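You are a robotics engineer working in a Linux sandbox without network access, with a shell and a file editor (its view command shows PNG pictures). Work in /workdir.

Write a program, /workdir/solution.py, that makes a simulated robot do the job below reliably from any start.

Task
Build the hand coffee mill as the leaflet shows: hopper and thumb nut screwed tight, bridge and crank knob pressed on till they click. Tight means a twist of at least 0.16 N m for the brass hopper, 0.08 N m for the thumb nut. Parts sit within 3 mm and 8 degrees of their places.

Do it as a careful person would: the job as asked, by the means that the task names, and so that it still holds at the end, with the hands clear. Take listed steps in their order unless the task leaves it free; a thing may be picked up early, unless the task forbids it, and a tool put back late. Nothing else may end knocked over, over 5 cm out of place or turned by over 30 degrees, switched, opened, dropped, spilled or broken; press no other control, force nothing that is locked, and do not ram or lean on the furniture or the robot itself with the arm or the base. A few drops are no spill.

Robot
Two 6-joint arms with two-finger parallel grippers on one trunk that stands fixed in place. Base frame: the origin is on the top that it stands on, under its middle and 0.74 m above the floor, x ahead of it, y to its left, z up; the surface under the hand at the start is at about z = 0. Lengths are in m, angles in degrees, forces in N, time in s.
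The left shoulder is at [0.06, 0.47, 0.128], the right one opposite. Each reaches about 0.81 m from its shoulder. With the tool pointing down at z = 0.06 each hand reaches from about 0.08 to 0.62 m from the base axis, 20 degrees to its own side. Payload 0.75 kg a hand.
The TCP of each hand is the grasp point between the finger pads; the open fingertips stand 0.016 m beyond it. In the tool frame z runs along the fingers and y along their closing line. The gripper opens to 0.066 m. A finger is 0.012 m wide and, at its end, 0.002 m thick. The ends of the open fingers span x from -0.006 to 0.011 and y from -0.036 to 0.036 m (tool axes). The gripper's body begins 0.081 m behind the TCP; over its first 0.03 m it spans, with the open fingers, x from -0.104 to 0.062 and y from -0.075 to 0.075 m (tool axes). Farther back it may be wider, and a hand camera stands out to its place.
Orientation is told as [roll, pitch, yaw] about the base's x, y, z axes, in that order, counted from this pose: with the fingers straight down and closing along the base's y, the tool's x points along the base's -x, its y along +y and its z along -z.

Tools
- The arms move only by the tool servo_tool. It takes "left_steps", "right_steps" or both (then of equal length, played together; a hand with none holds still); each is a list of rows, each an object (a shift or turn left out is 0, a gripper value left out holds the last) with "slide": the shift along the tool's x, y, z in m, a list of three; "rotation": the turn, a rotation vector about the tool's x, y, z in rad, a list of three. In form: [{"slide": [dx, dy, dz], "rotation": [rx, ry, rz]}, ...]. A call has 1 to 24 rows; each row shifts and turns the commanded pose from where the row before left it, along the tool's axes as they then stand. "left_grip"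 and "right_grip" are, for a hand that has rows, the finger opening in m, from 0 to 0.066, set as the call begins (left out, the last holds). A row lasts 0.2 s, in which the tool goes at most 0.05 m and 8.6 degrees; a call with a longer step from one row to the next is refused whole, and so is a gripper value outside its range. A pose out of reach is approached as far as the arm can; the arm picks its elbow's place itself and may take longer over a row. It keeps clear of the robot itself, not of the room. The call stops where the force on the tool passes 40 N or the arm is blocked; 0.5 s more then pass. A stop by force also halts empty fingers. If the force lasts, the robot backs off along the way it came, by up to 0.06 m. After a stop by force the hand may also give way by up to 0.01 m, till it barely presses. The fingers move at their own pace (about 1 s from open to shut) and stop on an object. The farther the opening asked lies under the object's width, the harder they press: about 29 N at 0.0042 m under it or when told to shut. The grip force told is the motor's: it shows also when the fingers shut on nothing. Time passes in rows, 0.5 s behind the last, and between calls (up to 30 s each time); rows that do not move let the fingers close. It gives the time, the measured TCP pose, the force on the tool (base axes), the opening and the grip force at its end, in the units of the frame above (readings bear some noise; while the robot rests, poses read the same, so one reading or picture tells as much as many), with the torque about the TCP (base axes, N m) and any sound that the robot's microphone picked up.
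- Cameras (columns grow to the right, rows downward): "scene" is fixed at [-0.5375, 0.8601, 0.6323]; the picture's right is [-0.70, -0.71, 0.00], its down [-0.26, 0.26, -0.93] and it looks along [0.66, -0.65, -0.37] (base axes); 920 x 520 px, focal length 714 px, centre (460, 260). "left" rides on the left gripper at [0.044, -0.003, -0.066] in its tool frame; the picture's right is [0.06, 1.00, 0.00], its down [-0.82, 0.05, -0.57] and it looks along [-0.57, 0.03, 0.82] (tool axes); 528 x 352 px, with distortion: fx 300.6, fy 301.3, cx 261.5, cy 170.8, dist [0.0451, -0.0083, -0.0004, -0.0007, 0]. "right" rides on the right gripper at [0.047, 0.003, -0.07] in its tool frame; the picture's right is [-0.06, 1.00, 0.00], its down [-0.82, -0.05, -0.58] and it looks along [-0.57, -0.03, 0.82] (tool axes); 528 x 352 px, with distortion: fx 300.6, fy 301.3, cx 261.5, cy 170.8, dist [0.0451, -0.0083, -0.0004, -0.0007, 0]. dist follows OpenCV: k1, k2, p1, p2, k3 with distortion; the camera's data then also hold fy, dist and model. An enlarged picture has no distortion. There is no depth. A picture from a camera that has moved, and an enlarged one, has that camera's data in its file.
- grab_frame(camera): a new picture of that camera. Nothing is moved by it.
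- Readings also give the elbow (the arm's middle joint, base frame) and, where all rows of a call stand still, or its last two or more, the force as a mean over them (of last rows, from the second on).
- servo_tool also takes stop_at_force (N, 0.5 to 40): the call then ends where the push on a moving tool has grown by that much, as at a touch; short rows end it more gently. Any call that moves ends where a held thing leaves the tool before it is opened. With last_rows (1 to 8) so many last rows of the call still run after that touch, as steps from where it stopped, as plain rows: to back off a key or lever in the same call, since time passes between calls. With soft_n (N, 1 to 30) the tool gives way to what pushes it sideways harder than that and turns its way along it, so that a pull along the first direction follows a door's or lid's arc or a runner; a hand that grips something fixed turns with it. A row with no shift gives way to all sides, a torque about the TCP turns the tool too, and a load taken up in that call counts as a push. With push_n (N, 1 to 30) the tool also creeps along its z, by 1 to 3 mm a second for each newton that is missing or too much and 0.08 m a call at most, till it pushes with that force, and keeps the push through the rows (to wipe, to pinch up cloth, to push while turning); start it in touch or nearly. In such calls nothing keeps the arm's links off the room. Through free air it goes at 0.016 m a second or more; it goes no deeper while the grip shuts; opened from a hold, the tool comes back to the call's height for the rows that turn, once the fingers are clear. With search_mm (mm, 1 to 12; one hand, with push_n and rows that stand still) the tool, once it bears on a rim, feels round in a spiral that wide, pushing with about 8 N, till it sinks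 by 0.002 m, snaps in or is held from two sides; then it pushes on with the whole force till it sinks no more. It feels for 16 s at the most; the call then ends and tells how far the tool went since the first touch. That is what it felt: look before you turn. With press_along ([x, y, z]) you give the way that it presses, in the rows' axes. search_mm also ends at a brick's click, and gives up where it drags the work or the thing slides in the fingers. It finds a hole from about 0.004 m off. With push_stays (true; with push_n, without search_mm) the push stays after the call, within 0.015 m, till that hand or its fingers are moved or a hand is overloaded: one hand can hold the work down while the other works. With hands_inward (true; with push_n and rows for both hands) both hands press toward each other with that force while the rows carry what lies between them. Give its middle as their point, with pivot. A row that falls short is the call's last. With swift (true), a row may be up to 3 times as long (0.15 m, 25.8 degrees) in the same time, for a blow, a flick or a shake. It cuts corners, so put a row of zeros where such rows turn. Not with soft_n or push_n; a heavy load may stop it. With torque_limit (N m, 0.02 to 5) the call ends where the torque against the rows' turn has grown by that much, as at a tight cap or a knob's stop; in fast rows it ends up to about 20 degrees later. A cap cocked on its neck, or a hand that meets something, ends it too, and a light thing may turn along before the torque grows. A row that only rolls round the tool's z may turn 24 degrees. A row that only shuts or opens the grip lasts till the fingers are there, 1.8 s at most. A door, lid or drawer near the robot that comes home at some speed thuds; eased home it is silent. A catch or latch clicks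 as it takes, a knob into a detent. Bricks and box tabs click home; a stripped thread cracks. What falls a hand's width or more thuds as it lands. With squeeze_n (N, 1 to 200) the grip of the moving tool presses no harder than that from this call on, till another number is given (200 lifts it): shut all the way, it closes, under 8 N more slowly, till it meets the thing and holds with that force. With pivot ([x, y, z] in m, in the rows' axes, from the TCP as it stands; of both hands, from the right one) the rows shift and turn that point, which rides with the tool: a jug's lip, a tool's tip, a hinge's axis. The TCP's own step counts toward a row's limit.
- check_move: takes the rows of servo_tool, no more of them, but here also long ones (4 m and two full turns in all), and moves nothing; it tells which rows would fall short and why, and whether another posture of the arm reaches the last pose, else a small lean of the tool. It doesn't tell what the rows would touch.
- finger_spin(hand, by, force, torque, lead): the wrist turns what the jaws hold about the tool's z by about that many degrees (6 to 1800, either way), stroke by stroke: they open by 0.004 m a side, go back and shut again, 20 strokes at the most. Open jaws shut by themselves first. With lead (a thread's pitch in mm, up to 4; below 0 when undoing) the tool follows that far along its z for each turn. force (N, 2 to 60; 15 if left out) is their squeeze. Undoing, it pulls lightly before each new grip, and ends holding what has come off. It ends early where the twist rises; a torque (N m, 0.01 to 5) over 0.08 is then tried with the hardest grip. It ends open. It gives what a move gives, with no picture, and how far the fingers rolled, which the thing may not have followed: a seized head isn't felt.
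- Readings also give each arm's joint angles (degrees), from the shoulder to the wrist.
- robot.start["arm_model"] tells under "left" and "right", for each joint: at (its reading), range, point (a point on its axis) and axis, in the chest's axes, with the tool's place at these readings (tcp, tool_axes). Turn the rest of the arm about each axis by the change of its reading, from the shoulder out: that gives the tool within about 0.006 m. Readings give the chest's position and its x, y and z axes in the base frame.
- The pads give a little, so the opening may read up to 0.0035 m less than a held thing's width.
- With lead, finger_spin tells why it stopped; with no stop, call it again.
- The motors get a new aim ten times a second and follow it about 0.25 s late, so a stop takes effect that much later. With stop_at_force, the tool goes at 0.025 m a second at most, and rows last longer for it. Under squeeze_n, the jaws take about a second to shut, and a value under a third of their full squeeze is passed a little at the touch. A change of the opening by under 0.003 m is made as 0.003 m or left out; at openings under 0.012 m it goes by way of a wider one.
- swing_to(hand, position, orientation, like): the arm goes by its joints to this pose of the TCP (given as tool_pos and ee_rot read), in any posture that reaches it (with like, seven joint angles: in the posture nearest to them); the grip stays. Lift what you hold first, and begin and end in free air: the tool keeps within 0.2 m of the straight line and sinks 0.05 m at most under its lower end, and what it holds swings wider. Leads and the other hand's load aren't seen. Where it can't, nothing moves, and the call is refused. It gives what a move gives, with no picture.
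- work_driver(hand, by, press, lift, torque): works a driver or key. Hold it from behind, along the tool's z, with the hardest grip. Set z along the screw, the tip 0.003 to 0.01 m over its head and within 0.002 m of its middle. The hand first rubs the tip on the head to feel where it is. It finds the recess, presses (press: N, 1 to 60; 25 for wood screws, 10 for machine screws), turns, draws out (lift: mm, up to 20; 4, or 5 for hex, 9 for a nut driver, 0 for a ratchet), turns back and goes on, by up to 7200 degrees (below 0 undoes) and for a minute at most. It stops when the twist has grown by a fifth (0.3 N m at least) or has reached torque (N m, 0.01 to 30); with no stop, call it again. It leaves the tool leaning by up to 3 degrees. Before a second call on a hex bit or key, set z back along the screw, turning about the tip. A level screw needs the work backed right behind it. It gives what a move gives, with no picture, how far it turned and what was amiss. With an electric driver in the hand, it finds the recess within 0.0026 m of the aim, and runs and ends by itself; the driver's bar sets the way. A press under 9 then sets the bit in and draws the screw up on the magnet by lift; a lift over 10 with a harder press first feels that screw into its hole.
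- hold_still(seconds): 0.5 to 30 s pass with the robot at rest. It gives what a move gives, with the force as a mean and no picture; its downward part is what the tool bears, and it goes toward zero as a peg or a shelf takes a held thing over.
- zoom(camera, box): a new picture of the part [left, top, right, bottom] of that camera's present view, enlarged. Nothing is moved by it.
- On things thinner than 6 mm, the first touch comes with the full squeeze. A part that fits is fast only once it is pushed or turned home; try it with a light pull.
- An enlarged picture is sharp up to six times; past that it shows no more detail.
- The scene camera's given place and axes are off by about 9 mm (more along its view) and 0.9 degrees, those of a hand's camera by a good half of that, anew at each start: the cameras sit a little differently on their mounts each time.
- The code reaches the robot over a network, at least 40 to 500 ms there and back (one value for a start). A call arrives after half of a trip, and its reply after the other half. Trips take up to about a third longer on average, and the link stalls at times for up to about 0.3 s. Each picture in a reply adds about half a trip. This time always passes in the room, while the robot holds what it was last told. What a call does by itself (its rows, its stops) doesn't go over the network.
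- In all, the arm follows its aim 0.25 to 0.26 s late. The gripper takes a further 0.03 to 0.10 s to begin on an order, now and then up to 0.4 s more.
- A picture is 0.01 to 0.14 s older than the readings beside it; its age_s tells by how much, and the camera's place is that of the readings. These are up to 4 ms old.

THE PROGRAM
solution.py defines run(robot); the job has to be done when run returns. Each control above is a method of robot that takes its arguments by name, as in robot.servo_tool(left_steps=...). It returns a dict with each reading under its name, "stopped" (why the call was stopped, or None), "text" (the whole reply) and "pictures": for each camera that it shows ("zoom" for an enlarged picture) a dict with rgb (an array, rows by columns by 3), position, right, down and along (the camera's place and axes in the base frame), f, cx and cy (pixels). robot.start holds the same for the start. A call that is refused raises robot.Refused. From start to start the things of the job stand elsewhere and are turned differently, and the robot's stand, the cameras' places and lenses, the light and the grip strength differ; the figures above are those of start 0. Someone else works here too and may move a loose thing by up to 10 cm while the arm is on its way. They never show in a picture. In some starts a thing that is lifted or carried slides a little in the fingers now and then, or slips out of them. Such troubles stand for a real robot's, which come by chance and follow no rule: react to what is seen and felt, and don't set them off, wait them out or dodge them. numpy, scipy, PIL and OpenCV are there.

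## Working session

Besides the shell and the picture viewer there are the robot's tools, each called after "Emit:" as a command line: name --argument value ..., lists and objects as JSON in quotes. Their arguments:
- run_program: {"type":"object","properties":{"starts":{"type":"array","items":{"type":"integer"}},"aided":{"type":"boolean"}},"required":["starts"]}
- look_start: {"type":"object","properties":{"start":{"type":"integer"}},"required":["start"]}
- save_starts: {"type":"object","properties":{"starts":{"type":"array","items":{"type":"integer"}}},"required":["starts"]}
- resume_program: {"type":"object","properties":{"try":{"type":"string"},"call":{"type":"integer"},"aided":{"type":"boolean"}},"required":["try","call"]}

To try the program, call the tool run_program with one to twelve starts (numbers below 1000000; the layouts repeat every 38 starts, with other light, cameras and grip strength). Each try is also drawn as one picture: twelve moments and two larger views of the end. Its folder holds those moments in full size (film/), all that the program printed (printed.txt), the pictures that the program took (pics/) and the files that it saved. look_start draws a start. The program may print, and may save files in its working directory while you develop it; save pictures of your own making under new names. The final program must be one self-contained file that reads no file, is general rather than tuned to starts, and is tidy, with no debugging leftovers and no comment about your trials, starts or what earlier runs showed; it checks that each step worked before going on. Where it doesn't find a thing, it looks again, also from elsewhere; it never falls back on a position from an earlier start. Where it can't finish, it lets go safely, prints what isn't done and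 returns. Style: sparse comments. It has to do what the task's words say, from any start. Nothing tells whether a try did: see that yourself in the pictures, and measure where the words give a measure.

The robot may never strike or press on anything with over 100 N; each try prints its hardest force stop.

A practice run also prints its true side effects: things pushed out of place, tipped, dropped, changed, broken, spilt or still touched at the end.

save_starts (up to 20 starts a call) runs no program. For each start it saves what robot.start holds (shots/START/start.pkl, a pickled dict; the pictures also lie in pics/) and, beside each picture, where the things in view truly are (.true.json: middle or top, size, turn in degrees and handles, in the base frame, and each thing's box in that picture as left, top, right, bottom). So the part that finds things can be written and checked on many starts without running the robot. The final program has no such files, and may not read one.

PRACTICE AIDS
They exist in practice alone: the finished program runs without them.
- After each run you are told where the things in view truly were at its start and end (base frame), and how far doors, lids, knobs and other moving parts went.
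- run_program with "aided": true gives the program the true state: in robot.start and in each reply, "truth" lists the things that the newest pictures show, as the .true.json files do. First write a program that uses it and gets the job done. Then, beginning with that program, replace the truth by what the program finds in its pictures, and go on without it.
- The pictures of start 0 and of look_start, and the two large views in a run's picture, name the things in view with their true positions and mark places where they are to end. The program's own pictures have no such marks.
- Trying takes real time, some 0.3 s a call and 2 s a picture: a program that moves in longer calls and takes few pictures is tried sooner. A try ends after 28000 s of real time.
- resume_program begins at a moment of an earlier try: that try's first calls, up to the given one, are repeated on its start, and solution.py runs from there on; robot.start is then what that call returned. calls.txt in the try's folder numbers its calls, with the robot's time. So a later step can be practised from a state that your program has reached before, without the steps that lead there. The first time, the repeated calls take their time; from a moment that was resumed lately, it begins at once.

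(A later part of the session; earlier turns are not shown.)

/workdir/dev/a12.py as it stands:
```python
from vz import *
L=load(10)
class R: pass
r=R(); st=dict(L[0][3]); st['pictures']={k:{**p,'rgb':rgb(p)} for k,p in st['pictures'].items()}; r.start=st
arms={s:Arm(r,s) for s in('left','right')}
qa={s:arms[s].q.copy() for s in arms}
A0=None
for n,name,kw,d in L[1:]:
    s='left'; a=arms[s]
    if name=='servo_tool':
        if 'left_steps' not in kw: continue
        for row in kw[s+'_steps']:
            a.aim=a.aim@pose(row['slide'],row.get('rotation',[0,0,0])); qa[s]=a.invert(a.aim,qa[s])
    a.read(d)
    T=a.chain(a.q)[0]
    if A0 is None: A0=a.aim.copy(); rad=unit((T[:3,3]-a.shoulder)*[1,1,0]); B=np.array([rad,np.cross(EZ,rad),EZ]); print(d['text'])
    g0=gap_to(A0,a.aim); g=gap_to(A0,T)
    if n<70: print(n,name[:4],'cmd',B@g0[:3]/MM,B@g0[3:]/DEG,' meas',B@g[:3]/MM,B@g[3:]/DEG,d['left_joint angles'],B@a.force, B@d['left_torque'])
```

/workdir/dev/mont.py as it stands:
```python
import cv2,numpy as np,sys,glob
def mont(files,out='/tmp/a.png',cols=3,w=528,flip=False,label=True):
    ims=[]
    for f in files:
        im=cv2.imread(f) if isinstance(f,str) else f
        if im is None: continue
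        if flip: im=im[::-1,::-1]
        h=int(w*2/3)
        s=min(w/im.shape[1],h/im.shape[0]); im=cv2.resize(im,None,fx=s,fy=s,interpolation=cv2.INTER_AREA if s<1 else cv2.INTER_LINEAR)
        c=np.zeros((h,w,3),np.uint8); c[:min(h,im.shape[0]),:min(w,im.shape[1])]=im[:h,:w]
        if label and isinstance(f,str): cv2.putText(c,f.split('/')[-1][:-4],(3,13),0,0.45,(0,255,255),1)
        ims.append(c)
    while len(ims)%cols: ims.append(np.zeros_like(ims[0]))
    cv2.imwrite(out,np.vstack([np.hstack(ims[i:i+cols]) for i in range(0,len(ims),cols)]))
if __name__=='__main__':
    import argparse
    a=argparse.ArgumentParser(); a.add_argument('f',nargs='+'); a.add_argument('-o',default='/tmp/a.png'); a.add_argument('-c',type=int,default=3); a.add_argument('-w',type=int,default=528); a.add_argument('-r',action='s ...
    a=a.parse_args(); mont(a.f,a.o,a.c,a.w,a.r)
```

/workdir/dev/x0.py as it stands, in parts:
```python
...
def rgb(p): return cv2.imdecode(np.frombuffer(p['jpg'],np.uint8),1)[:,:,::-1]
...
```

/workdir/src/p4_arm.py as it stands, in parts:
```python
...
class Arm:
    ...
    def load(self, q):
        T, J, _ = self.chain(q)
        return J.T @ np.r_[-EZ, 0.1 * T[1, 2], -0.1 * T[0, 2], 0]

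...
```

```bash
cd /workdir/dev; sed -i 's/if n<70/if n>106/' a12.py; python3 a12.py | tail -n +20 | cut -c1-170
```

```text
chest axes: [[1.0, 0.0, 0.0], [0.0, 1.0, 0.0], [0.0, 0.0, 1.0]]
107 hold cmd [-0. -0. -0.] [-0.  0.  0.]  meas [ -0.27  -0.42 -11.08] [-0.01  1.89 -0.2 ] [73.4, 27.9, 0.0, 55.2, 0.1, 97.2, 3.2] [-6.81 -0.79 -1.7 ] [-0.01  0.03  0.  ]
108 serv cmd [-0.   -1.71 -0.  ] [-0.   0.  -0.2]  meas [ -0.17  -0.45 -11.08] [-0.01  1.89 -0.2 ] [73.4, 27.9, 0.0, 55.2, 0.1, 97.2, 3.2] [-9.94  0.24 -3.1 ] [-0.01 -0.0
109 serv cmd [-0.01 -3.42 -0.  ] [-0.   0.  -0.4]  meas [ -0.1   -0.57 -10.98] [-0.01  1.89 -0.2 ] [73.5, 27.9, 0.0, 55.1, 0.1, 97.2, 3.2] [-2.1   0.31 -0.8 ] [ 0.02  0.1
110 serv cmd [-0.02 -5.14 -0.  ] [-0.   0.  -0.6]  meas [ -0.25  -1.78 -11.18] [-0.11  1.88 -0.3 ] [73.6, 27.9, 0.0, 55.1, 0.1, 97.1, 3.2] [-2.83  0.32 -1.  ] [0.05 0.09 
111 serv cmd [-0.04 -6.85 -0.  ] [-0.   0.  -0.8]  meas [  0.44  -3.66 -10.98] [-0.09  1.68 -0.5 ] [73.8, 27.9, 0.0, 55.1, 0.1, 97.0, 3.2] [7.53 0.06 4.2 ] [ 0.07  0.12 -
112 serv cmd [-0.07 -8.56 -0.  ] [-0.  0. -1.]  meas [  1.36  -5.49 -11.58] [-0.08  1.48 -0.7 ] [74.0, 27.9, 0.0, 55.2, 0.1, 96.7, 3.2] [7.77 0.51 3.4 ] [0.06 0.1  0.01]
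113 serv cmd [ -0.1  -10.27  -0.  ] [-0.   0.  -1.2]  meas [  1.12  -6.99 -13.08] [-0.08  1.58 -0.9 ] [74.2, 27.9, 0.0, 55.5, 0.1, 96.5, 3.2] [9.11 1.16 3.7 ] [ 0.06  0.0
114 serv cmd [ -0.14 -11.98  -0.  ] [-0.   0.  -1.4]  meas [  1.32 -10.18 -13.08] [-0.07  1.48 -1.3 ] [74.6, 27.9, 0.0, 55.5, 0.1, 96.4, 3.3] [8.28 0.15 3.8 ] [0.09 0.09 
115 serv cmd [ -0.18 -13.69  -0.  ] [-0.   0.  -1.6]  meas [  1.28 -11.73 -13.28] [-0.07  1.48 -1.4 ] [74.7, 27.9, 0.0, 55.5, 0.1, 96.4, 3.3] [5.71 0.6  1.9 ] [ 0.05 -0.0
116 hold cmd [ -0.18 -13.69  -0.  ] [-0.   0.  -1.6]  meas [  1.07 -12.08 -13.38] [-0.07  1.48 -1.5 ] [74.8, 27.9, 0.0, 55.6, 0.1, 96.4, 3.3] [ 4.63 -0.23  0.5 ] [ 0.03 -
117 serv cmd [ -0.14 -11.98  -0.  ] [-0.   0.  -1.4]  meas [  1.04 -12.18 -13.38] [-0.07  1.48 -1.5 ] [74.8, 27.9, 0.0, 55.6, 0.1, 96.4, 3.3] [1.42 0.21 1.  ] [ 0.04 -0.0
118 serv cmd [ -0.1  -10.27  -0.  ] [-0.   0.  -1.2]  meas [  1.04 -12.18 -13.38] [-0.07  1.48 -1.5 ] [74.8, 27.9, 0.0, 55.6, 0.1, 96.4, 3.3] [8.23 1.   3.6 ] [0.02 0.04 
119 serv cmd [-0.07 -8.56 -0.  ] [-0.  0. -1.]  meas [  1.   -10.92 -13.78] [-0.08  1.58 -1.3 ] [74.6, 27.9, 0.0, 55.7, 0.1, 96.3, 3.3] [11.08 -0.99  3.5 ] [0.04 0.13 0. 
120 serv cmd [-0.04 -6.85 -0.  ] [-0.   0.  -0.8]  meas [  1.    -8.1  -13.78] [-0.08  1.58 -1.  ] [74.3, 27.9, 0.0, 55.8, 0.1, 96.3, 3.3] [ 6.31 -1.25  2.3 ] [ 0.07 -0.0
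121 serv cmd [-0.02 -5.14 -0.  ] [-0.   0.  -0.6]  meas [  0.71  -6.97 -13.78] [-0.09  1.68 -0.9 ] [74.2, 27.9, 0.0, 55.8, 0.1, 96.4, 3.3] [-0.64 -0.75 -1.1 ] [ 0.08 -0.1
122 serv cmd [-0.01 -3.42 -0.  ] [-0.   0.  -0.4]  meas [  0.74  -5.1  -13.68] [-0.09  1.68 -0.6 ] [74.0, 27.9, 0.0, 55.8, 0.1, 96.4, 3.3] [11.53  0.54  3.4 ] [0.06 0.1  
123 serv cmd [-0.   -1.71 -0.  ] [-0.   0.  -0.2]  meas [  0.1   -3.76 -13.88] [-0.1   1.78 -0.5 ] [73.8, 27.9, 0.0, 55.8, 0.1, 96.5, 3.3] [-1.73 -1.26 -2.  ] [ 0.03 -0.0
124 serv cmd [-0. -0. -0.] [-0.  0.  0.]  meas [  0.11  -2.31 -13.88] [-0.1   1.78 -0.3 ] [73.7, 27.8, 0.0, 55.8, 0.1, 96.5, 3.3] [ 2.06 -0.09  0.3 ] [ 0.1  -0.03  0.07]
125 serv cmd [-0.    1.71 -0.  ] [-0.   0.   0.2]  meas [ -0.4   -1.22 -13.78] [-0.11  1.88 -0.2 ] [73.5, 27.8, 0.0, 55.8, 0.1, 96.6, 3.3] [ 0.23 -0.28 -2.3 ] [ 0.09 -0.0
126 serv cmd [-0.01  3.42 -0.  ] [-0.   0.   0.4]  meas [ -0.51   1.22 -13.58] [-0.12  1.98  0.1 ] [73.2, 27.8, 0.0, 55.8, 0.1, 96.7, 3.3] [-1.94 -0.57 -1.3 ] [ 0.02 -0.0
127 serv cmd [-0.03  5.14 -0.  ] [-0.   0.   0.6]  meas [ -0.98   2.81 -13.38] [-0.13  2.08  0.3 ] [73.0, 27.8, 0.0, 55.8, 0.1, 96.8, 3.3] [-9.89 -0.3  -4.5 ] [ 0.05 -0.1
128 serv cmd [-0.05  6.85 -0.  ] [-0.   0.   0.8]  meas [ -1.04   4.71 -13.08] [-0.13  2.08  0.5 ] [72.8, 27.8, 0.0, 55.7, 0.2, 96.9, 3.3] [-7.78 -0.92 -4.4 ] [ 0.03 -0.0
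129 hold cmd [-0.05  6.85 -0.  ] [-0.   0.   0.8]  meas [ -0.6    4.79 -12.38] [-0.13  1.98  0.5 ] [72.8, 27.8, 0.0, 55.6, 0.2, 96.9, 3.3] [-9.44 -0.53 -3.8 ] [ 0.07 -0.1
130 serv cmd [-0.03  5.14 -0.  ] [-0.   0.   0.6]  meas [ -0.79   4.84 -12.28] [-0.13  2.08  0.5 ] [72.8, 27.9, 0.0, 55.5, 0.2, 97.0, 3.3] [-5.25 -1.15 -2.8 ] [ 0.06 -0.0
131 serv cmd [-0.01  3.42 -0.  ] [-0.   0.   0.4]  meas [ -0.25   4.89 -11.28] [-0.22  1.88  0.5 ] [72.8, 27.9, 0.0, 55.3, 0.2, 97.1, 3.3] [-12.41  -0.7   -4.1 ] [ 0.06 -
132 serv cmd [-0.    1.71 -0.  ] [-0.   0.   0.2]  meas [  0.23   4.75 -11.08] [-0.22  1.78  0.6 ] [72.8, 27.9, 0.0, 55.3, 0.2, 97.0, 3.4] [1.42 0.93 1.9 ] [0.07 0.1  0.0
133 serv cmd [-0. -0. -0.] [-0.  0.  0.]  meas [  0.04   2.72 -11.38] [-0.21  1.68  0.3 ] [73.0, 27.9, 0.0, 55.3, 0.2, 96.9, 3.3] [3.91 0.51 2.5 ] [0.05 0.11 0.  ]
134 hold cmd [-0. -0. -0.] [-0.  0.  0.]  meas [  0.05   2.4  -11.48] [-0.21  1.68  0.3 ] [73.0, 27.9, 0.0, 55.3, 0.2, 96.9, 3.3] [ 1.21 -0.15  0.6 ] [ 0.04  0.02 -0.01]
135 serv cmd [ -0.16 -12.84  -0.  ] [-0.   0.  -1.5]  meas [  0.83 -11.49 -11.68] [-0.17  1.48 -1.4 ] [74.7, 27.9, 0.0, 55.3, 0.2, 96.6, 3.3] [7.97 1.18 4.  ] [ 0.07  0.0
136 hold cmd [ -0.16 -12.84  -0.  ] [-0.   0.  -1.5]  meas [  0.8  -11.59 -11.78] [-0.18  1.58 -1.4 ] [74.7, 27.9, 0.0, 55.4, 0.2, 96.6, 3.3] [7.11 0.39 3.9 ] [ 0.03  0.0
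137 hold cmd [ -0.16 -12.84  -0.  ] [-0.   0.  -1.5]  meas [  0.67 -11.65 -11.98] [-0.18  1.58 -1.4 ] [74.7, 27.9, 0.0, 55.4, 0.2, 96.6, 3.3] [ 6.4  -0.23  3.8 ] [ 0.05  
138 hold cmd [ -0.16 -12.84  -0.  ] [-0.   0.  -1.5]  meas [  0.22 -12.14 -12.48] [-0.18  1.68 -1.4 ] [74.7, 27.8, 0.0, 55.6, 0.2, 96.6, 3.3] [ 4.44 -0.17  0.8 ] [ 0.02  
139 serv cmd [-0. -0. -0.] [-0.  0.  0.]  meas [  0.82  -1.68 -12.68] [-0.29  1.47 -0.2 ] [73.5, 27.8, 0.0, 55.6, 0.3, 96.4, 3.3] [ 8.63 -0.79  3.3 ] [ 0.01  0.09 -0.08]
140 hold cmd [-0. -0. -0.] [-0.  0.  0.]  meas [  0.85  -1.59 -12.78] [-0.29  1.47 -0.1 ] [73.5, 27.8, 0.0, 55.7, 0.3, 96.4, 3.3] [ 7.95 -0.28  3.9 ] [ 0.05  0.11 -0.06]
141 hold cmd [-0. -0. -0.] [-0.  0.  0.]  meas [  0.66  -1.53 -12.88] [-0.29  1.57 -0.1 ] [73.5, 27.8, 0.0, 55.7, 0.3, 96.4, 3.3] [ 7.47 -0.13  2.8 ] [ 0.07  0.09 -0.05]
142 hold cmd [-0. -0. -0.] [-0.  0.  0.]  meas [  0.37  -1.45 -13.18] [-0.29  1.57 -0.1 ] [73.5, 27.8, 0.0, 55.9, 0.3, 96.3, 3.4] [ 3.81 -0.51  1.1 ] [ 0.07  0.04 -0.08]
143 serv cmd [ 0.   -0.69  0.  ] [-0.2  -0.   -0.03]  meas [  0.37  -1.45 -13.18] [-0.29  1.57 -0.1 ] [73.5, 27.8, 0.0, 55.9, 0.3, 96.3, 3.4] [5.28 0.21 1.4 ] [ 0.03 -0.0
144 serv cmd [ 0.   -1.39  0.  ] [-0.4  -0.   -0.06]  meas [  0.24  -1.51 -13.18] [-0.3   1.67 -0.  ] [73.5, 27.7, 0.0, 55.9, 0.3, 96.4, 3.4] [-4.74 -0.16 -2.9 ] [-0.01 -
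145 serv cmd [-0.   -2.08  0.01] [-0.59 -0.   -0.09]  meas [ -0.5   -2.96 -12.98] [-0.72  1.95 -0.11] [73.5, 27.7, 0.0, 55.8, 0.7, 96.7, 3.4] [-8.74 -0.64 -4.7 ] [ 0.03 -
146 serv cmd [-0.   -2.77  0.02] [-0.79 -0.   -0.11]  meas [ -0.41  -2.67 -11.68] [-0.71  1.85 -0.11] [73.5, 27.8, 0.0, 55.6, 0.7, 96.9, 3.4] [-10.48  -0.85  -4.6 ] [ 0.0
147 serv cmd [-0.   -3.46  0.03] [-0.99 -0.   -0.14]  meas [ -0.22  -2.73 -11.68] [-0.7   1.75 -0.11] [73.5, 27.8, 0.0, 55.5, 0.7, 96.8, 3.4] [-2.8   0.41  0.5 ] [ 0.03  
148 serv cmd [-0.   -4.16  0.04] [-1.19 -0.   -0.17]  meas [ -0.39  -4.35 -11.68] [-1.11  1.82 -0.11] [73.5, 27.8, 0.0, 55.5, 1.1, 96.9, 3.4] [-8.86  0.02 -3.5 ] [ 0.07 -
149 serv cmd [-0.   -4.85  0.06] [-1.39 -0.   -0.2 ]  meas [ -0.51  -4.42 -11.68] [-1.11  1.82 -0.11] [73.5, 27.8, 0.0, 55.5, 1.1, 96.9, 3.4] [-12.11  -0.37  -3.3 ] [ 0.0
150 serv cmd [-0.01 -5.54  0.08] [-1.58 -0.   -0.23]  meas [  1.11  -6.67 -11.48] [-1.78  1.38 -0.23] [73.5, 27.8, 0.0, 55.5, 1.8, 96.4, 3.4] [ 4.59 -1.05  2.4 ] [0.06 0.
151 hold cmd [-0.01 -5.54  0.08] [-1.58 -0.   -0.23]  meas [  0.18  -6.29 -11.68] [-1.8   1.68 -0.22] [73.5, 27.8, 0.0, 55.5, 1.8, 96.8, 3.4] [-7.22  0.27 -3.1 ] [-0.05 -
152 serv cmd [-0.   -4.85  0.06] [-1.39 -0.   -0.2 ]  meas [  0.08  -6.26 -11.58] [-1.7   1.69 -0.22] [73.5, 27.8, 0.0, 55.4, 1.8, 96.8, 3.4] [-10.11   0.39  -4.2 ] [-0.0
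153 serv cmd [-0.   -4.16  0.04] [-1.19 -0.   -0.17]  meas [  1.29  -5.37 -11.78] [-1.48  1.4  -0.22] [73.5, 27.8, 0.0, 55.5, 1.5, 96.4, 3.4] [7.6  0.66 3.5 ] [-0.03  0.0
154 serv cmd [-0.   -3.46  0.03] [-0.99 -0.   -0.14]  meas [  0.53  -5.46 -11.98] [-1.39  1.51 -0.22] [73.4, 27.8, 0.0, 55.5, 1.4, 96.6, 3.4] [-3.07 -0.86 -1.1 ] [-0.06 -
155 serv cmd [-0.   -2.77  0.02] [-0.79 -0.   -0.11]  meas [  0.5   -3.47 -11.88] [-0.9   1.64 -0.11] [73.4, 27.8, 0.0, 55.5, 0.9, 96.7, 3.4] [-8.68 -0.76 -4.2 ] [-0.02 -
156 serv cmd [-0.   -2.08  0.01] [-0.59 -0.   -0.09]  meas [  0.18  -3.48 -11.88] [-0.9   1.74 -0.21] [73.4, 27.8, 0.0, 55.5, 0.9, 96.8, 3.3] [-4.54 -0.53 -1.9 ] [-0.08 -
157 serv cmd [ 0.   -1.39  0.  ] [-0.4  -0.   -0.06]  meas [  1.21  -2.11 -13.28] [-0.59  1.45 -0.11] [73.4, 27.8, 0.0, 55.7, 0.6, 96.3, 3.3] [ 5.99 -0.21  2.7 ] [-0.07  
158 serv cmd [ 0.   -0.69  0.  ] [-0.2  -0.   -0.03]  meas [  1.21  -2.11 -13.28] [-0.59  1.45 -0.11] [73.4, 27.8, 0.0, 55.7, 0.6, 96.3, 3.3] [ 1.59 -0.26  0.9 ] [-0.04 -
159 serv cmd [-0. -0. -0.] [-0.  0.  0.]  meas [  0.34  -0.5  -13.08] [-0.1   1.68 -0.1 ] [73.4, 27.8, 0.0, 55.7, 0.1, 96.5, 3.3] [-1.19  0.56 -1.3 ] [-0.02 -0.1  -0.03]
160 serv cmd [-0.    0.69  0.  ] [0.2  0.   0.03]  meas [  0.34  -0.5  -12.98] [-0.1   1.68 -0.1 ] [73.4, 27.8, 0.0, 55.7, 0.1, 96.5, 3.3] [-1.02  0.09 -0.4 ] [-0.04 -0.1
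161 serv cmd [-0.    1.39  0.  ] [0.4  0.   0.06]  meas [  0.05  -0.41 -12.98] [-0.11  1.78 -0.1 ] [73.4, 27.8, 0.0, 55.7, 0.1, 96.6, 3.3] [-2.56 -0.91 -1.8 ] [-0.08 -0.0
162 serv cmd [-0.    2.08  0.01] [0.59 0.   0.09]  meas [  0.5    0.39 -13.08] [ 0.21  1.6  -0.1 ] [73.4, 27.8, 0.0, 55.7, -0.2, 96.5, 3.3] [ 4.37 -1.09  1.7 ] [-0.04  0.
163 serv cmd [-0.01  2.77  0.02] [0.79 0.   0.11]  meas [  0.43   2.29 -13.08] [0.7  1.73 0.01] [73.4, 27.8, 0.0, 55.7, -0.7, 96.5, 3.3] [-0.31 -0.33 -0.5 ] [-0.07 -0.12 
164 hold cmd [-0.01  2.77  0.02] [0.79 0.   0.11]  meas [  0.34   2.32 -13.08] [0.7  1.73 0.01] [73.4, 27.8, 0.0, 55.7, -0.7, 96.5, 3.3] [1.21 0.58 0.4 ] [-0.05 -0.07  0.
165 serv cmd [-0.    2.08  0.01] [0.59 0.   0.09]  meas [  0.34   2.32 -13.08] [0.7  1.73 0.01] [73.4, 27.8, 0.0, 55.7, -0.7, 96.5, 3.3] [-0.55 -0.46  0.3 ] [ 0.03  0.17 
166 serv cmd [-0.    1.39  0.  ] [0.4  0.   0.06]  meas [  0.56   2.36 -13.08] [0.7  1.73 0.01] [73.4, 27.8, 0.0, 55.7, -0.7, 96.5, 3.3] [ 4.15 -0.08  2.7 ] [ 0.08  0.12 
167 serv cmd [-0.    0.69  0.  ] [0.2  0.   0.03]  meas [ -0.9    0.6  -13.08] [ 0.18  2.   -0.1 ] [73.4, 27.8, 0.0, 55.7, -0.2, 96.8, 3.3] [-8.4  -0.53 -3.4 ] [ 0.05 -0.
168 serv cmd [-0. -0. -0.] [-0.  0.  0.]  meas [ -1.03   0.53 -12.98] [ 0.18  2.   -0.1 ] [73.4, 27.8, 0.0, 55.7, -0.2, 96.9, 3.3] [-10.37   0.57  -5.  ] [ 0.08 -0.1  -0.
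169 hold cmd [-0. -0. -0.] [-0.  0.  0.]  meas [ -0.74   0.45 -12.68] [ 0.18  2.   -0.1 ] [73.4, 27.8, 0.0, 55.6, -0.2, 96.9, 3.3] [-8.97 -0.36 -3.4 ] [ 0.03 -0.09  0.  ]
170 serv cmd [-0.01 -5.19  0.07] [-1.48 -0.   -0.21]  meas [  0.2   -5.88 -12.48] [-1.5   1.7  -0.32] [73.4, 27.8, 0.0, 55.6, 1.5, 96.7, 3.3] [ 0.8  -1.18  2.  ] [ 0.07  
171 hold cmd [-0.01 -5.19  0.07] [-1.48 -0.   -0.21]  meas [  0.27  -6.   -12.48] [-1.6   1.7  -0.32] [73.4, 27.8, 0.0, 55.6, 1.6, 96.6, 3.3] [ 1.06 -1.36 -0.1 ] [ 0.06  
172 hold cmd [-0.01 -5.19  0.07] [-1.48 -0.   -0.21]  meas [  0.27  -6.   -12.38] [-1.6   1.7  -0.32] [73.4, 27.8, 0.0, 55.6, 1.6, 96.6, 3.3] [ 1.02  0.63 -0.7 ] [0.06 0.
173 hold cmd [-0.01 -5.19  0.07] [-1.48 -0.   -0.21]  meas [  0.76  -5.74 -12.58] [-1.6   1.6  -0.22] [73.4, 27.8, 0.0, 55.7, 1.6, 96.5, 3.3] [3.57 0.09 0.9 ] [ 0.01  0.1
174 serv cmd [-0. -0. -0.] [-0.  0.  0.]  meas [  0.42  -1.25 -12.78] [-0.3   1.67 -0.1 ] [73.4, 27.8, 0.0, 55.7, 0.3, 96.5, 3.3] [ 0.88  0.16 -0.3 ] [-0.07  0.    0.03]
175 hold cmd [-0. -0. -0.] [-0.  0.  0.]  meas [  0.41  -0.94 -12.78] [-0.19  1.58 -0.1 ] [73.4, 27.8, 0.0, 55.7, 0.2, 96.5, 3.3] [-0.52 -0.68  0.2 ] [-0.05 -0.    0.01]
176 hold cmd [-0. -0. -0.] [-0.  0.  0.]  meas [  0.41  -0.94 -12.78] [-0.19  1.58 -0.1 ] [73.4, 27.8, 0.0, 55.7, 0.2, 96.5, 3.3] [-0.17 -1.62  0.9 ] [-0.08 -0.02  0.03]
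177 hold cmd [-0. -0. -0.] [-0.  0.  0.]  meas [  0.35  -0.81 -12.78] [-0.19  1.58 -0.2 ] [73.4, 27.8, 0.0, 55.7, 0.2, 96.5, 3.2] [ 0.1  -0.03 -0.4 ] [-0.02 -0.03  0.06]
178 serv cmd [-0.  0. -0.] [-0.01 -0.    0.2 ]  meas [  0.35  -0.81 -12.78] [-0.19  1.58 -0.1 ] [73.4, 27.8, 0.0, 55.7, 0.2, 96.5, 3.3] [ 1.12 -0.44  0.1 ] [ 0.05 -0.04 -
179 serv cmd [-0.  0. -0.] [-0.01 -0.    0.4 ]  meas [  0.35  -0.81 -12.78] [-0.19  1.58 -0.  ] [73.4, 27.8, 0.0, 55.7, 0.2, 96.5, 3.4] [-4.4  -0.78 -1.3 ] [ 0.05  0.02 -
180 serv cmd [ 0.  0. -0.] [-0.02 -0.    0.6 ]  meas [  0.44  -0.84 -12.68] [-0.2   1.58  0.1 ] [73.4, 27.8, 0.0, 55.7, 0.2, 96.5, 3.5] [-0.43  0.65 -0.8 ] [ 0.09  0.08 -
181 serv cmd [ 0.  0. -0.] [-0.02 -0.    0.8 ]  meas [  0.25  -0.78 -12.88] [-0.21  1.68  0.4 ] [73.4, 27.8, 0.0, 55.7, 0.2, 96.5, 3.8] [-2.32  0.27 -0.9 ] [-0.04 -0.08 -
182 serv cmd [ 0.  0. -0.] [-0.03 -0.    1.  ]  meas [ -0.61  -0.53 -12.58] [-0.23  1.98  0.5 ] [73.4, 27.8, 0.0, 55.7, 0.2, 96.9, 3.9] [-9.05  0.08 -3.  ] [-0.05 -0.06 -
183 serv cmd [ 0.  0. -0.] [-0.03 -0.    1.2 ]  meas [ -0.6    0.2  -12.78] [0.07 1.9  0.9 ] [73.4, 27.8, 0.0, 55.6, -0.1, 96.8, 4.3] [-5.59  0.51 -2.2 ] [-0.07  0.12 -0.
184 serv cmd [ 0.  0. -0.] [-0.04 -0.    1.4 ]  meas [ -0.63   0.1  -12.68] [0.07 1.9  1.3 ] [73.4, 27.8, 0.0, 55.6, -0.1, 96.8, 4.6] [-9.85  0.21 -4.6 ] [ 0.06 -0.12 -0.
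185 serv cmd [ 0.  0. -0.] [-0.05 -0.    1.6 ]  meas [ -0.63   0.1  -12.58] [0.07 1.9  1.3 ] [73.4, 27.8, 0.0, 55.6, -0.1, 96.8, 4.6] [-9.01  0.59 -3.9 ] [ 0.05 -0.12 -0.
186 hold cmd [ 0.  0. -0.] [-0.05 -0.    1.6 ]  meas [ -0.44   0.05 -12.38] [0.07 1.8  1.3 ] [73.4, 27.8, 0.0, 55.5, -0.1, 96.8, 4.6] [-8.05 -0.42 -3.2 ] [ 0.04 -0.08 -0.
187 serv cmd [ 0.  0. -0.] [-0.04 -0.    1.4 ]  meas [ -0.35   0.02 -12.38] [0.07 1.8  1.3 ] [73.4, 27.8, 0.0, 55.5, -0.1, 96.8, 4.6] [-8.15 -0.4  -2.9 ] [ 0.05 -0.07 -0.
188 serv cmd [ 0.  0. -0.] [-0.03 -0.    1.2 ]  meas [ -0.34   0.02 -12.38] [0.07 1.8  1.3 ] [73.4, 27.8, 0.0, 55.5, 0.0, 96.8, 4.6] [-0.64  0.3  -0.7 ] [0.05 0.08 0.  ]
189 serv cmd [ 0.  0. -0.] [-0.03 -0.    1.  ]  meas [ -0.25  -0.01 -12.38] [0.07 1.8  1.3 ] [73.4, 27.8, 0.0, 55.5, 0.0, 96.8, 4.6] [0.8 0.6 0.3] [0.04 0.08 0.04]
190 serv cmd [ 0.  0. -0.] [-0.02 -0.    0.8 ]  meas [ -0.28  -0.11 -12.38] [-0.02  1.79  1.  ] [73.4, 27.8, 0.0, 55.5, 0.0, 96.8, 4.4] [-0.24 -0.45  0.5 ] [0.05 0.07 0.0
191 serv cmd [ 0.  0. -0.] [-0.02 -0.    0.6 ]  meas [ -0.28  -0.11 -12.28] [-0.02  1.79  1.  ] [73.4, 27.8, 0.0, 55.5, 0.0, 96.8, 4.4] [ 0.22  0.04 -0.7 ] [0.08 0.05 0.1
192 serv cmd [-0.  0. -0.] [-0.01 -0.    0.4 ]  meas [ -0.31  -0.2  -12.28] [-0.02  1.79  0.8 ] [73.4, 27.8, 0.0, 55.5, 0.0, 96.8, 4.2] [0.12 0.07 0.1 ] [0.08 0.09 0.11]
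193 serv cmd [-0.  0. -0.] [-0.01 -0.    0.2 ]  meas [ -0.24  -0.33 -12.28] [-0.02  1.79  0.6 ] [73.4, 27.8, 0.0, 55.5, 0.0, 96.8, 4.0] [-0.19  0.06 -0.3 ] [0.07 0.07 0.1
194 serv cmd [-0. -0. -0.] [-0.  0.  0.]  meas [ -0.24  -0.33 -12.28] [-0.01  1.79  0.3 ] [73.4, 27.8, 0.0, 55.5, 0.1, 96.8, 3.7] [ 0.01 -0.32  1.  ] [0.05 0.11 0.07]
195 serv cmd [-0. -0. -0.] [ 0.01  0.   -0.2 ]  meas [ -0.27  -0.42 -12.28] [-0.11  1.78  0.1 ] [73.4, 27.8, 0.0, 55.5, 0.1, 96.8, 3.5] [-0.58 -0.56 -0.4 ] [0.07 0.06 0.1
196 serv cmd [-0. -0. -0.] [ 0.01  0.   -0.4 ]  meas [ -0.27  -0.42 -12.28] [-0.11  1.78  0.1 ] [73.4, 27.8, 0.0, 55.5, 0.1, 96.8, 3.4] [-0.72 -0.31  0.  ] [0.06 0.11 0.0
197 serv cmd [-0. -0. -0.] [ 0.02  0.   -0.6 ]  meas [  0.02  -0.51 -11.98] [-0.1   1.78 -0.3 ] [73.4, 27.8, 0.0, 55.5, 0.1, 96.8, 3.1] [-4.22 -0.52 -1.5 ] [0.05 0.   0.1
198 serv cmd [-0. -0. -0.] [ 0.02  0.   -0.8 ]  meas [  0.02  -0.51 -11.98] [-0.1   1.78 -0.6 ] [73.4, 27.8, 0.0, 55.5, 0.1, 96.8, 2.8] [-3.14  0.31 -1.5 ] [ 0.05 -0.01  
199 hold cmd [-0. -0. -0.] [ 0.02  0.   -0.8 ]  meas [  0.12  -0.54 -11.88] [-0.1   1.78 -0.6 ] [73.4, 27.8, 0.0, 55.5, 0.1, 96.8, 2.8] [-3.63 -0.28 -0.9 ] [ 0.07 -0.03  
200 serv cmd [-0. -0. -0.] [ 0.02  0.   -0.6 ]  meas [  0.14  -0.44 -11.88] [-0.1   1.78 -0.6 ] [73.4, 27.8, 0.0, 55.5, 0.1, 96.8, 2.8] [-3.52 -0.62 -1.  ] [ 0.   -0.02  
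201 serv cmd [-0. -0. -0.] [ 0.01  0.   -0.4 ]  meas [  0.21  -0.56 -11.78] [-0.1   1.78 -0.6 ] [73.4, 27.8, 0.0, 55.4, 0.2, 96.8, 2.7] [-3.78 -0.44 -1.8 ] [ 0.03 -0.01  
202 serv cmd [-0. -0. -0.] [ 0.01  0.   -0.2 ]  meas [  0.21  -0.56 -11.78] [-0.2   1.78 -0.5 ] [73.4, 27.9, 0.0, 55.4, 0.2, 96.8, 2.9] [-3.99  0.25 -1.2 ] [ 0.07 -0.01 -
203 serv cmd [-0. -0. -0.] [-0.  0.  0.]  meas [  0.24  -0.47 -11.78] [-0.2   1.78 -0.5 ] [73.4, 27.9, 0.0, 55.4, 0.2, 96.8, 2.9] [-4.85 -0.54 -1.8 ] [ 0.03 -0.01 -0.07]
204 hold cmd [-0. -0. -0.] [-0.  0.  0.]  meas [  0.34  -0.5  -11.68] [-0.19  1.68 -0.4 ] [73.4, 27.9, 0.0, 55.4, 0.2, 96.8, 2.9] [-2.68  0.8  -1.  ] [ 0.   -0.02 -0.09]
205 serv cmd [ 0.  0. -0.] [-0.04 -0.    1.5 ]  meas [  0.94  -0.57 -12.38] [-0.21  1.57  1.3 ] [73.4, 27.9, 0.0, 55.5, 0.2, 96.5, 4.7] [ 8.33 -1.12  3.3 ] [ 0.06  0.15 -
206 hold cmd [ 0.  0. -0.] [-0.04 -0.    1.5 ]  meas [  0.97  -0.48 -12.58] [-0.21  1.57  1.3 ] [73.4, 27.9, 0.0, 55.5, 0.2, 96.5, 4.7] [8.32 0.97 4.3 ] [ 0.06  0.06 -0.0
207 hold cmd [ 0.  0. -0.] [-0.04 -0.    1.5 ]  meas [  0.78  -0.42 -12.78] [-0.21  1.57  1.4 ] [73.4, 27.8, 0.0, 55.6, 0.2, 96.5, 4.7] [6.9  0.77 3.2 ] [ 0.04  0.08 -0.0
208 hold cmd [ 0.  0. -0.] [-0.04 -0.    1.5 ]  meas [  0.42  -0.21 -13.28] [-0.22  1.67  1.4 ] [73.4, 27.8, 0.0, 55.7, 0.2, 96.5, 4.8] [4.13 0.55 2.  ] [ 0.07  0.09 -0.0
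209 serv cmd [-0. -0. -0.] [-0.  0.  0.]  meas [  0.58  -0.36 -13.28] [-0.19  1.58 -0.  ] [73.3, 27.8, 0.0, 55.7, 0.2, 96.4, 3.3] [ 5.56 -0.61  2.2 ] [0.07 0.14 0.1 ]
210 hold cmd [-0. -0. -0.] [-0.  0.  0.]  meas [  0.61  -0.27 -13.38] [-0.19  1.58 -0.  ] [73.3, 27.8, 0.0, 55.8, 0.2, 96.4, 3.3] [ 4.82 -0.28  3.2 ] [0.08 0.12 0.09]
211 hold cmd [-0. -0. -0.] [-0.  0.  0.]  meas [  0.52  -0.24 -13.48] [-0.19  1.58 -0.  ] [73.3, 27.8, 0.0, 55.8, 0.2, 96.4, 3.3] [ 4.17 -0.72  1.5 ] [0.05 0.12 0.1 ]
212 hold cmd [-0. -0. -0.] [-0.  0.  0.]  meas [  0.38   0.01 -13.68] [-0.3   1.67 -0.  ] [73.3, 27.8, 0.0, 55.9, 0.3, 96.3, 3.3] [ 1.85 -0.45  1.1 ] [0.04 0.06 0.11]
```

```bash
cd /workdir
cd dev; cat > a13.py <<'EOF'
from vz import *
import pickle
L={e[0]:e for e in load(9)}
K=pickle.load(open('/workdir/runs/009_start14/keep.pkl','rb'))
for k in K: print(k[0],k[1],k[2],round(k[3],4),k[4][:3,3])
def sheet(names,out,cols=5,w=400):
    ims=[]
    for nm in names:
        row=[rgb(L[k[2]][3]['pictures']['zoom'])[:,:,::-1] for k in K if k[0]==nm][:cols]
        row=[(255*(i/255)**0.75).astype(np.uint8) for i in row]
        ims+=row+[np.zeros((10,15,3),np.uint8)]*(cols-len(row))
    mont(ims,out,cols,w,True)
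sheet(['ball bearing','cone burr','ring burr','brass hopper','grounds drawer','spindle'],'/tmp/a.png')
sheet(['hopper lid','spacer','crank','bearing bridge','thumb nut','crank knob'],'/tmp/b.png')
print(L[K[0][2]][3]['pictures']['zoom'].keys(), rgb(L[K[0][2]][3]['pictures']['zoom']).shape)
EOF
python3 a13.py
```

```text
fingers left 86 0.0659 [ 0.05 -0.01 -0.07]
fingers left 88 0.05 [ 0.05 -0.01 -0.07]
fingers left 90 0.035 [ 0.05 -0.01 -0.07]
fingers left 92 0.02 [ 0.05 -0.01 -0.07]
fingers left 94 0.0657 [ 0.05 -0.01 -0.07]
ball bearing left 97 0.0657 [0.15 0.25 0.16]
ball bearing left 101 0.0657 [0.12 0.32 0.11]
ball bearing left 105 0.0657 [0.01 0.25 0.08]
ball bearing left 110 0.0657 [0.23 0.29 0.14]
ball bearing left 114 0.0657 [0.15 0.4  0.09]
cone burr left 118 0.0657 [0.44 0.39 0.17]
cone burr left 122 0.0657 [0.36 0.41 0.13]
cone burr left 126 0.0657 [0.35 0.28 0.1 ]
cone burr left 131 0.0657 [0.44 0.48 0.15]
cone burr left 135 0.0657 [0.32 0.48 0.07]
ring burr left 139 0.0655 [0.39 0.28 0.14]
ring burr left 143 0.0657 [0.34 0.16 0.1 ]
ring burr left 148 0.0657 [0.49 0.33 0.15]
ring burr left 152 0.0657 [0.37 0.36 0.08]
brass hopper left 156 0.0657 [0.36 0.27 0.22]
brass hopper left 160 0.0657 [0.29 0.32 0.17]
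brass hopper left 164 0.0657 [0.22 0.18 0.13]
brass hopper left 169 0.0657 [0.4  0.36 0.2 ]
brass hopper left 173 0.0657 [0.27 0.41 0.1 ]
grounds drawer left 177 0.0657 [0.21 0.3  0.21]
grounds drawer left 181 0.0657 [0.15 0.36 0.16]
grounds drawer left 185 0.0657 [0.05 0.25 0.12]
grounds drawer left 190 0.0657 [0.27 0.38 0.18]
grounds drawer left 194 0.0657 [0.16 0.46 0.11]
spindle left 198 0.0657 [0.34 0.38 0.21]
spindle left 202 0.0657 [0.3  0.39 0.21]
spindle left 206 0.0657 [0.32 0.26 0.19]
spindle left 211 0.0657 [0.4  0.53 0.23]
spindle left 215 0.0657 [0.23 0.5  0.15]
fingers right 300 0.0659 [ 0.04  0.   -0.06]
fingers right 302 0.05 [ 0.04  0.   -0.06]
fingers right 304 0.035 [ 0.04  0.   -0.06]
fingers right 306 0.02 [ 0.04  0.   -0.06]
fingers right 308 0.0659 [ 0.04  0.   -0.06]
hopper lid right 311 0.0659 [ 0.23 -0.29  0.2 ]
hopper lid right 315 0.0659 [ 0.17 -0.35  0.15]
hopper lid right 319 0.0659 [ 0.28 -0.46  0.11]
hopper lid right 324 0.0659 [ 0.17 -0.23  0.17]
hopper lid right 328 0.0659 [ 0.11 -0.29  0.23]
spacer right 332 0.0659 [ 0.07 -0.34  0.16]
spacer right 336 0.0659 [ 0.07 -0.35  0.25]
spacer right 340 0.0659 [ 0.09 -0.36  0.23]
spacer right 344 0.0659 [ 0.06 -0.36  0.19]
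crank right 351 0.0659 [ 0.3  -0.23  0.2 ]
crank right 355 0.0659 [ 0.24 -0.29  0.15]
crank right 359 0.0659 [ 0.35 -0.4   0.12]
crank right 364 0.0659 [ 0.23 -0.16  0.18]
crank right 368 0.0659 [ 0.14 -0.27  0.09]
bearing bridge right 372 0.0659 [ 0.14 -0.2   0.19]
bearing bridge right 376 0.0659 [ 0.12 -0.28  0.14]
bearing bridge right 380 0.0659 [ 0.26 -0.33  0.1 ]
bearing bridge right 385 0.0659 [ 0.05 -0.18  0.16]
bearing bridge right 389 0.0659 [ 0.03 -0.29  0.19]
thumb nut right 393 0.0659 [ 0.32 -0.32  0.17]
thumb nut right 397 0.0659 [ 0.26 -0.35  0.13]
thumb nut right 401 0.0659 [ 0.32 -0.47  0.09]
thumb nut right 406 0.0659 [ 0.29 -0.25  0.15]
thumb nut right 410 0.0659 [ 0.19 -0.32  0.08]
crank knob right 414 0.0659 [ 0.38 -0.39  0.18]
crank knob right 418 0.0659 [ 0.31 -0.4   0.14]
crank knob right 422 0.0659 [ 0.34 -0.53  0.11]
crank knob right 427 0.0659 [ 0.36 -0.31  0.16]
crank knob right 431 0.0659 [ 0.24 -0.36  0.08]
dict_keys(['position', 'right', 'down', 'along', 'f', 'cx', 'cy', 'age_s', 'jpg']) (354, 528, 3)
```

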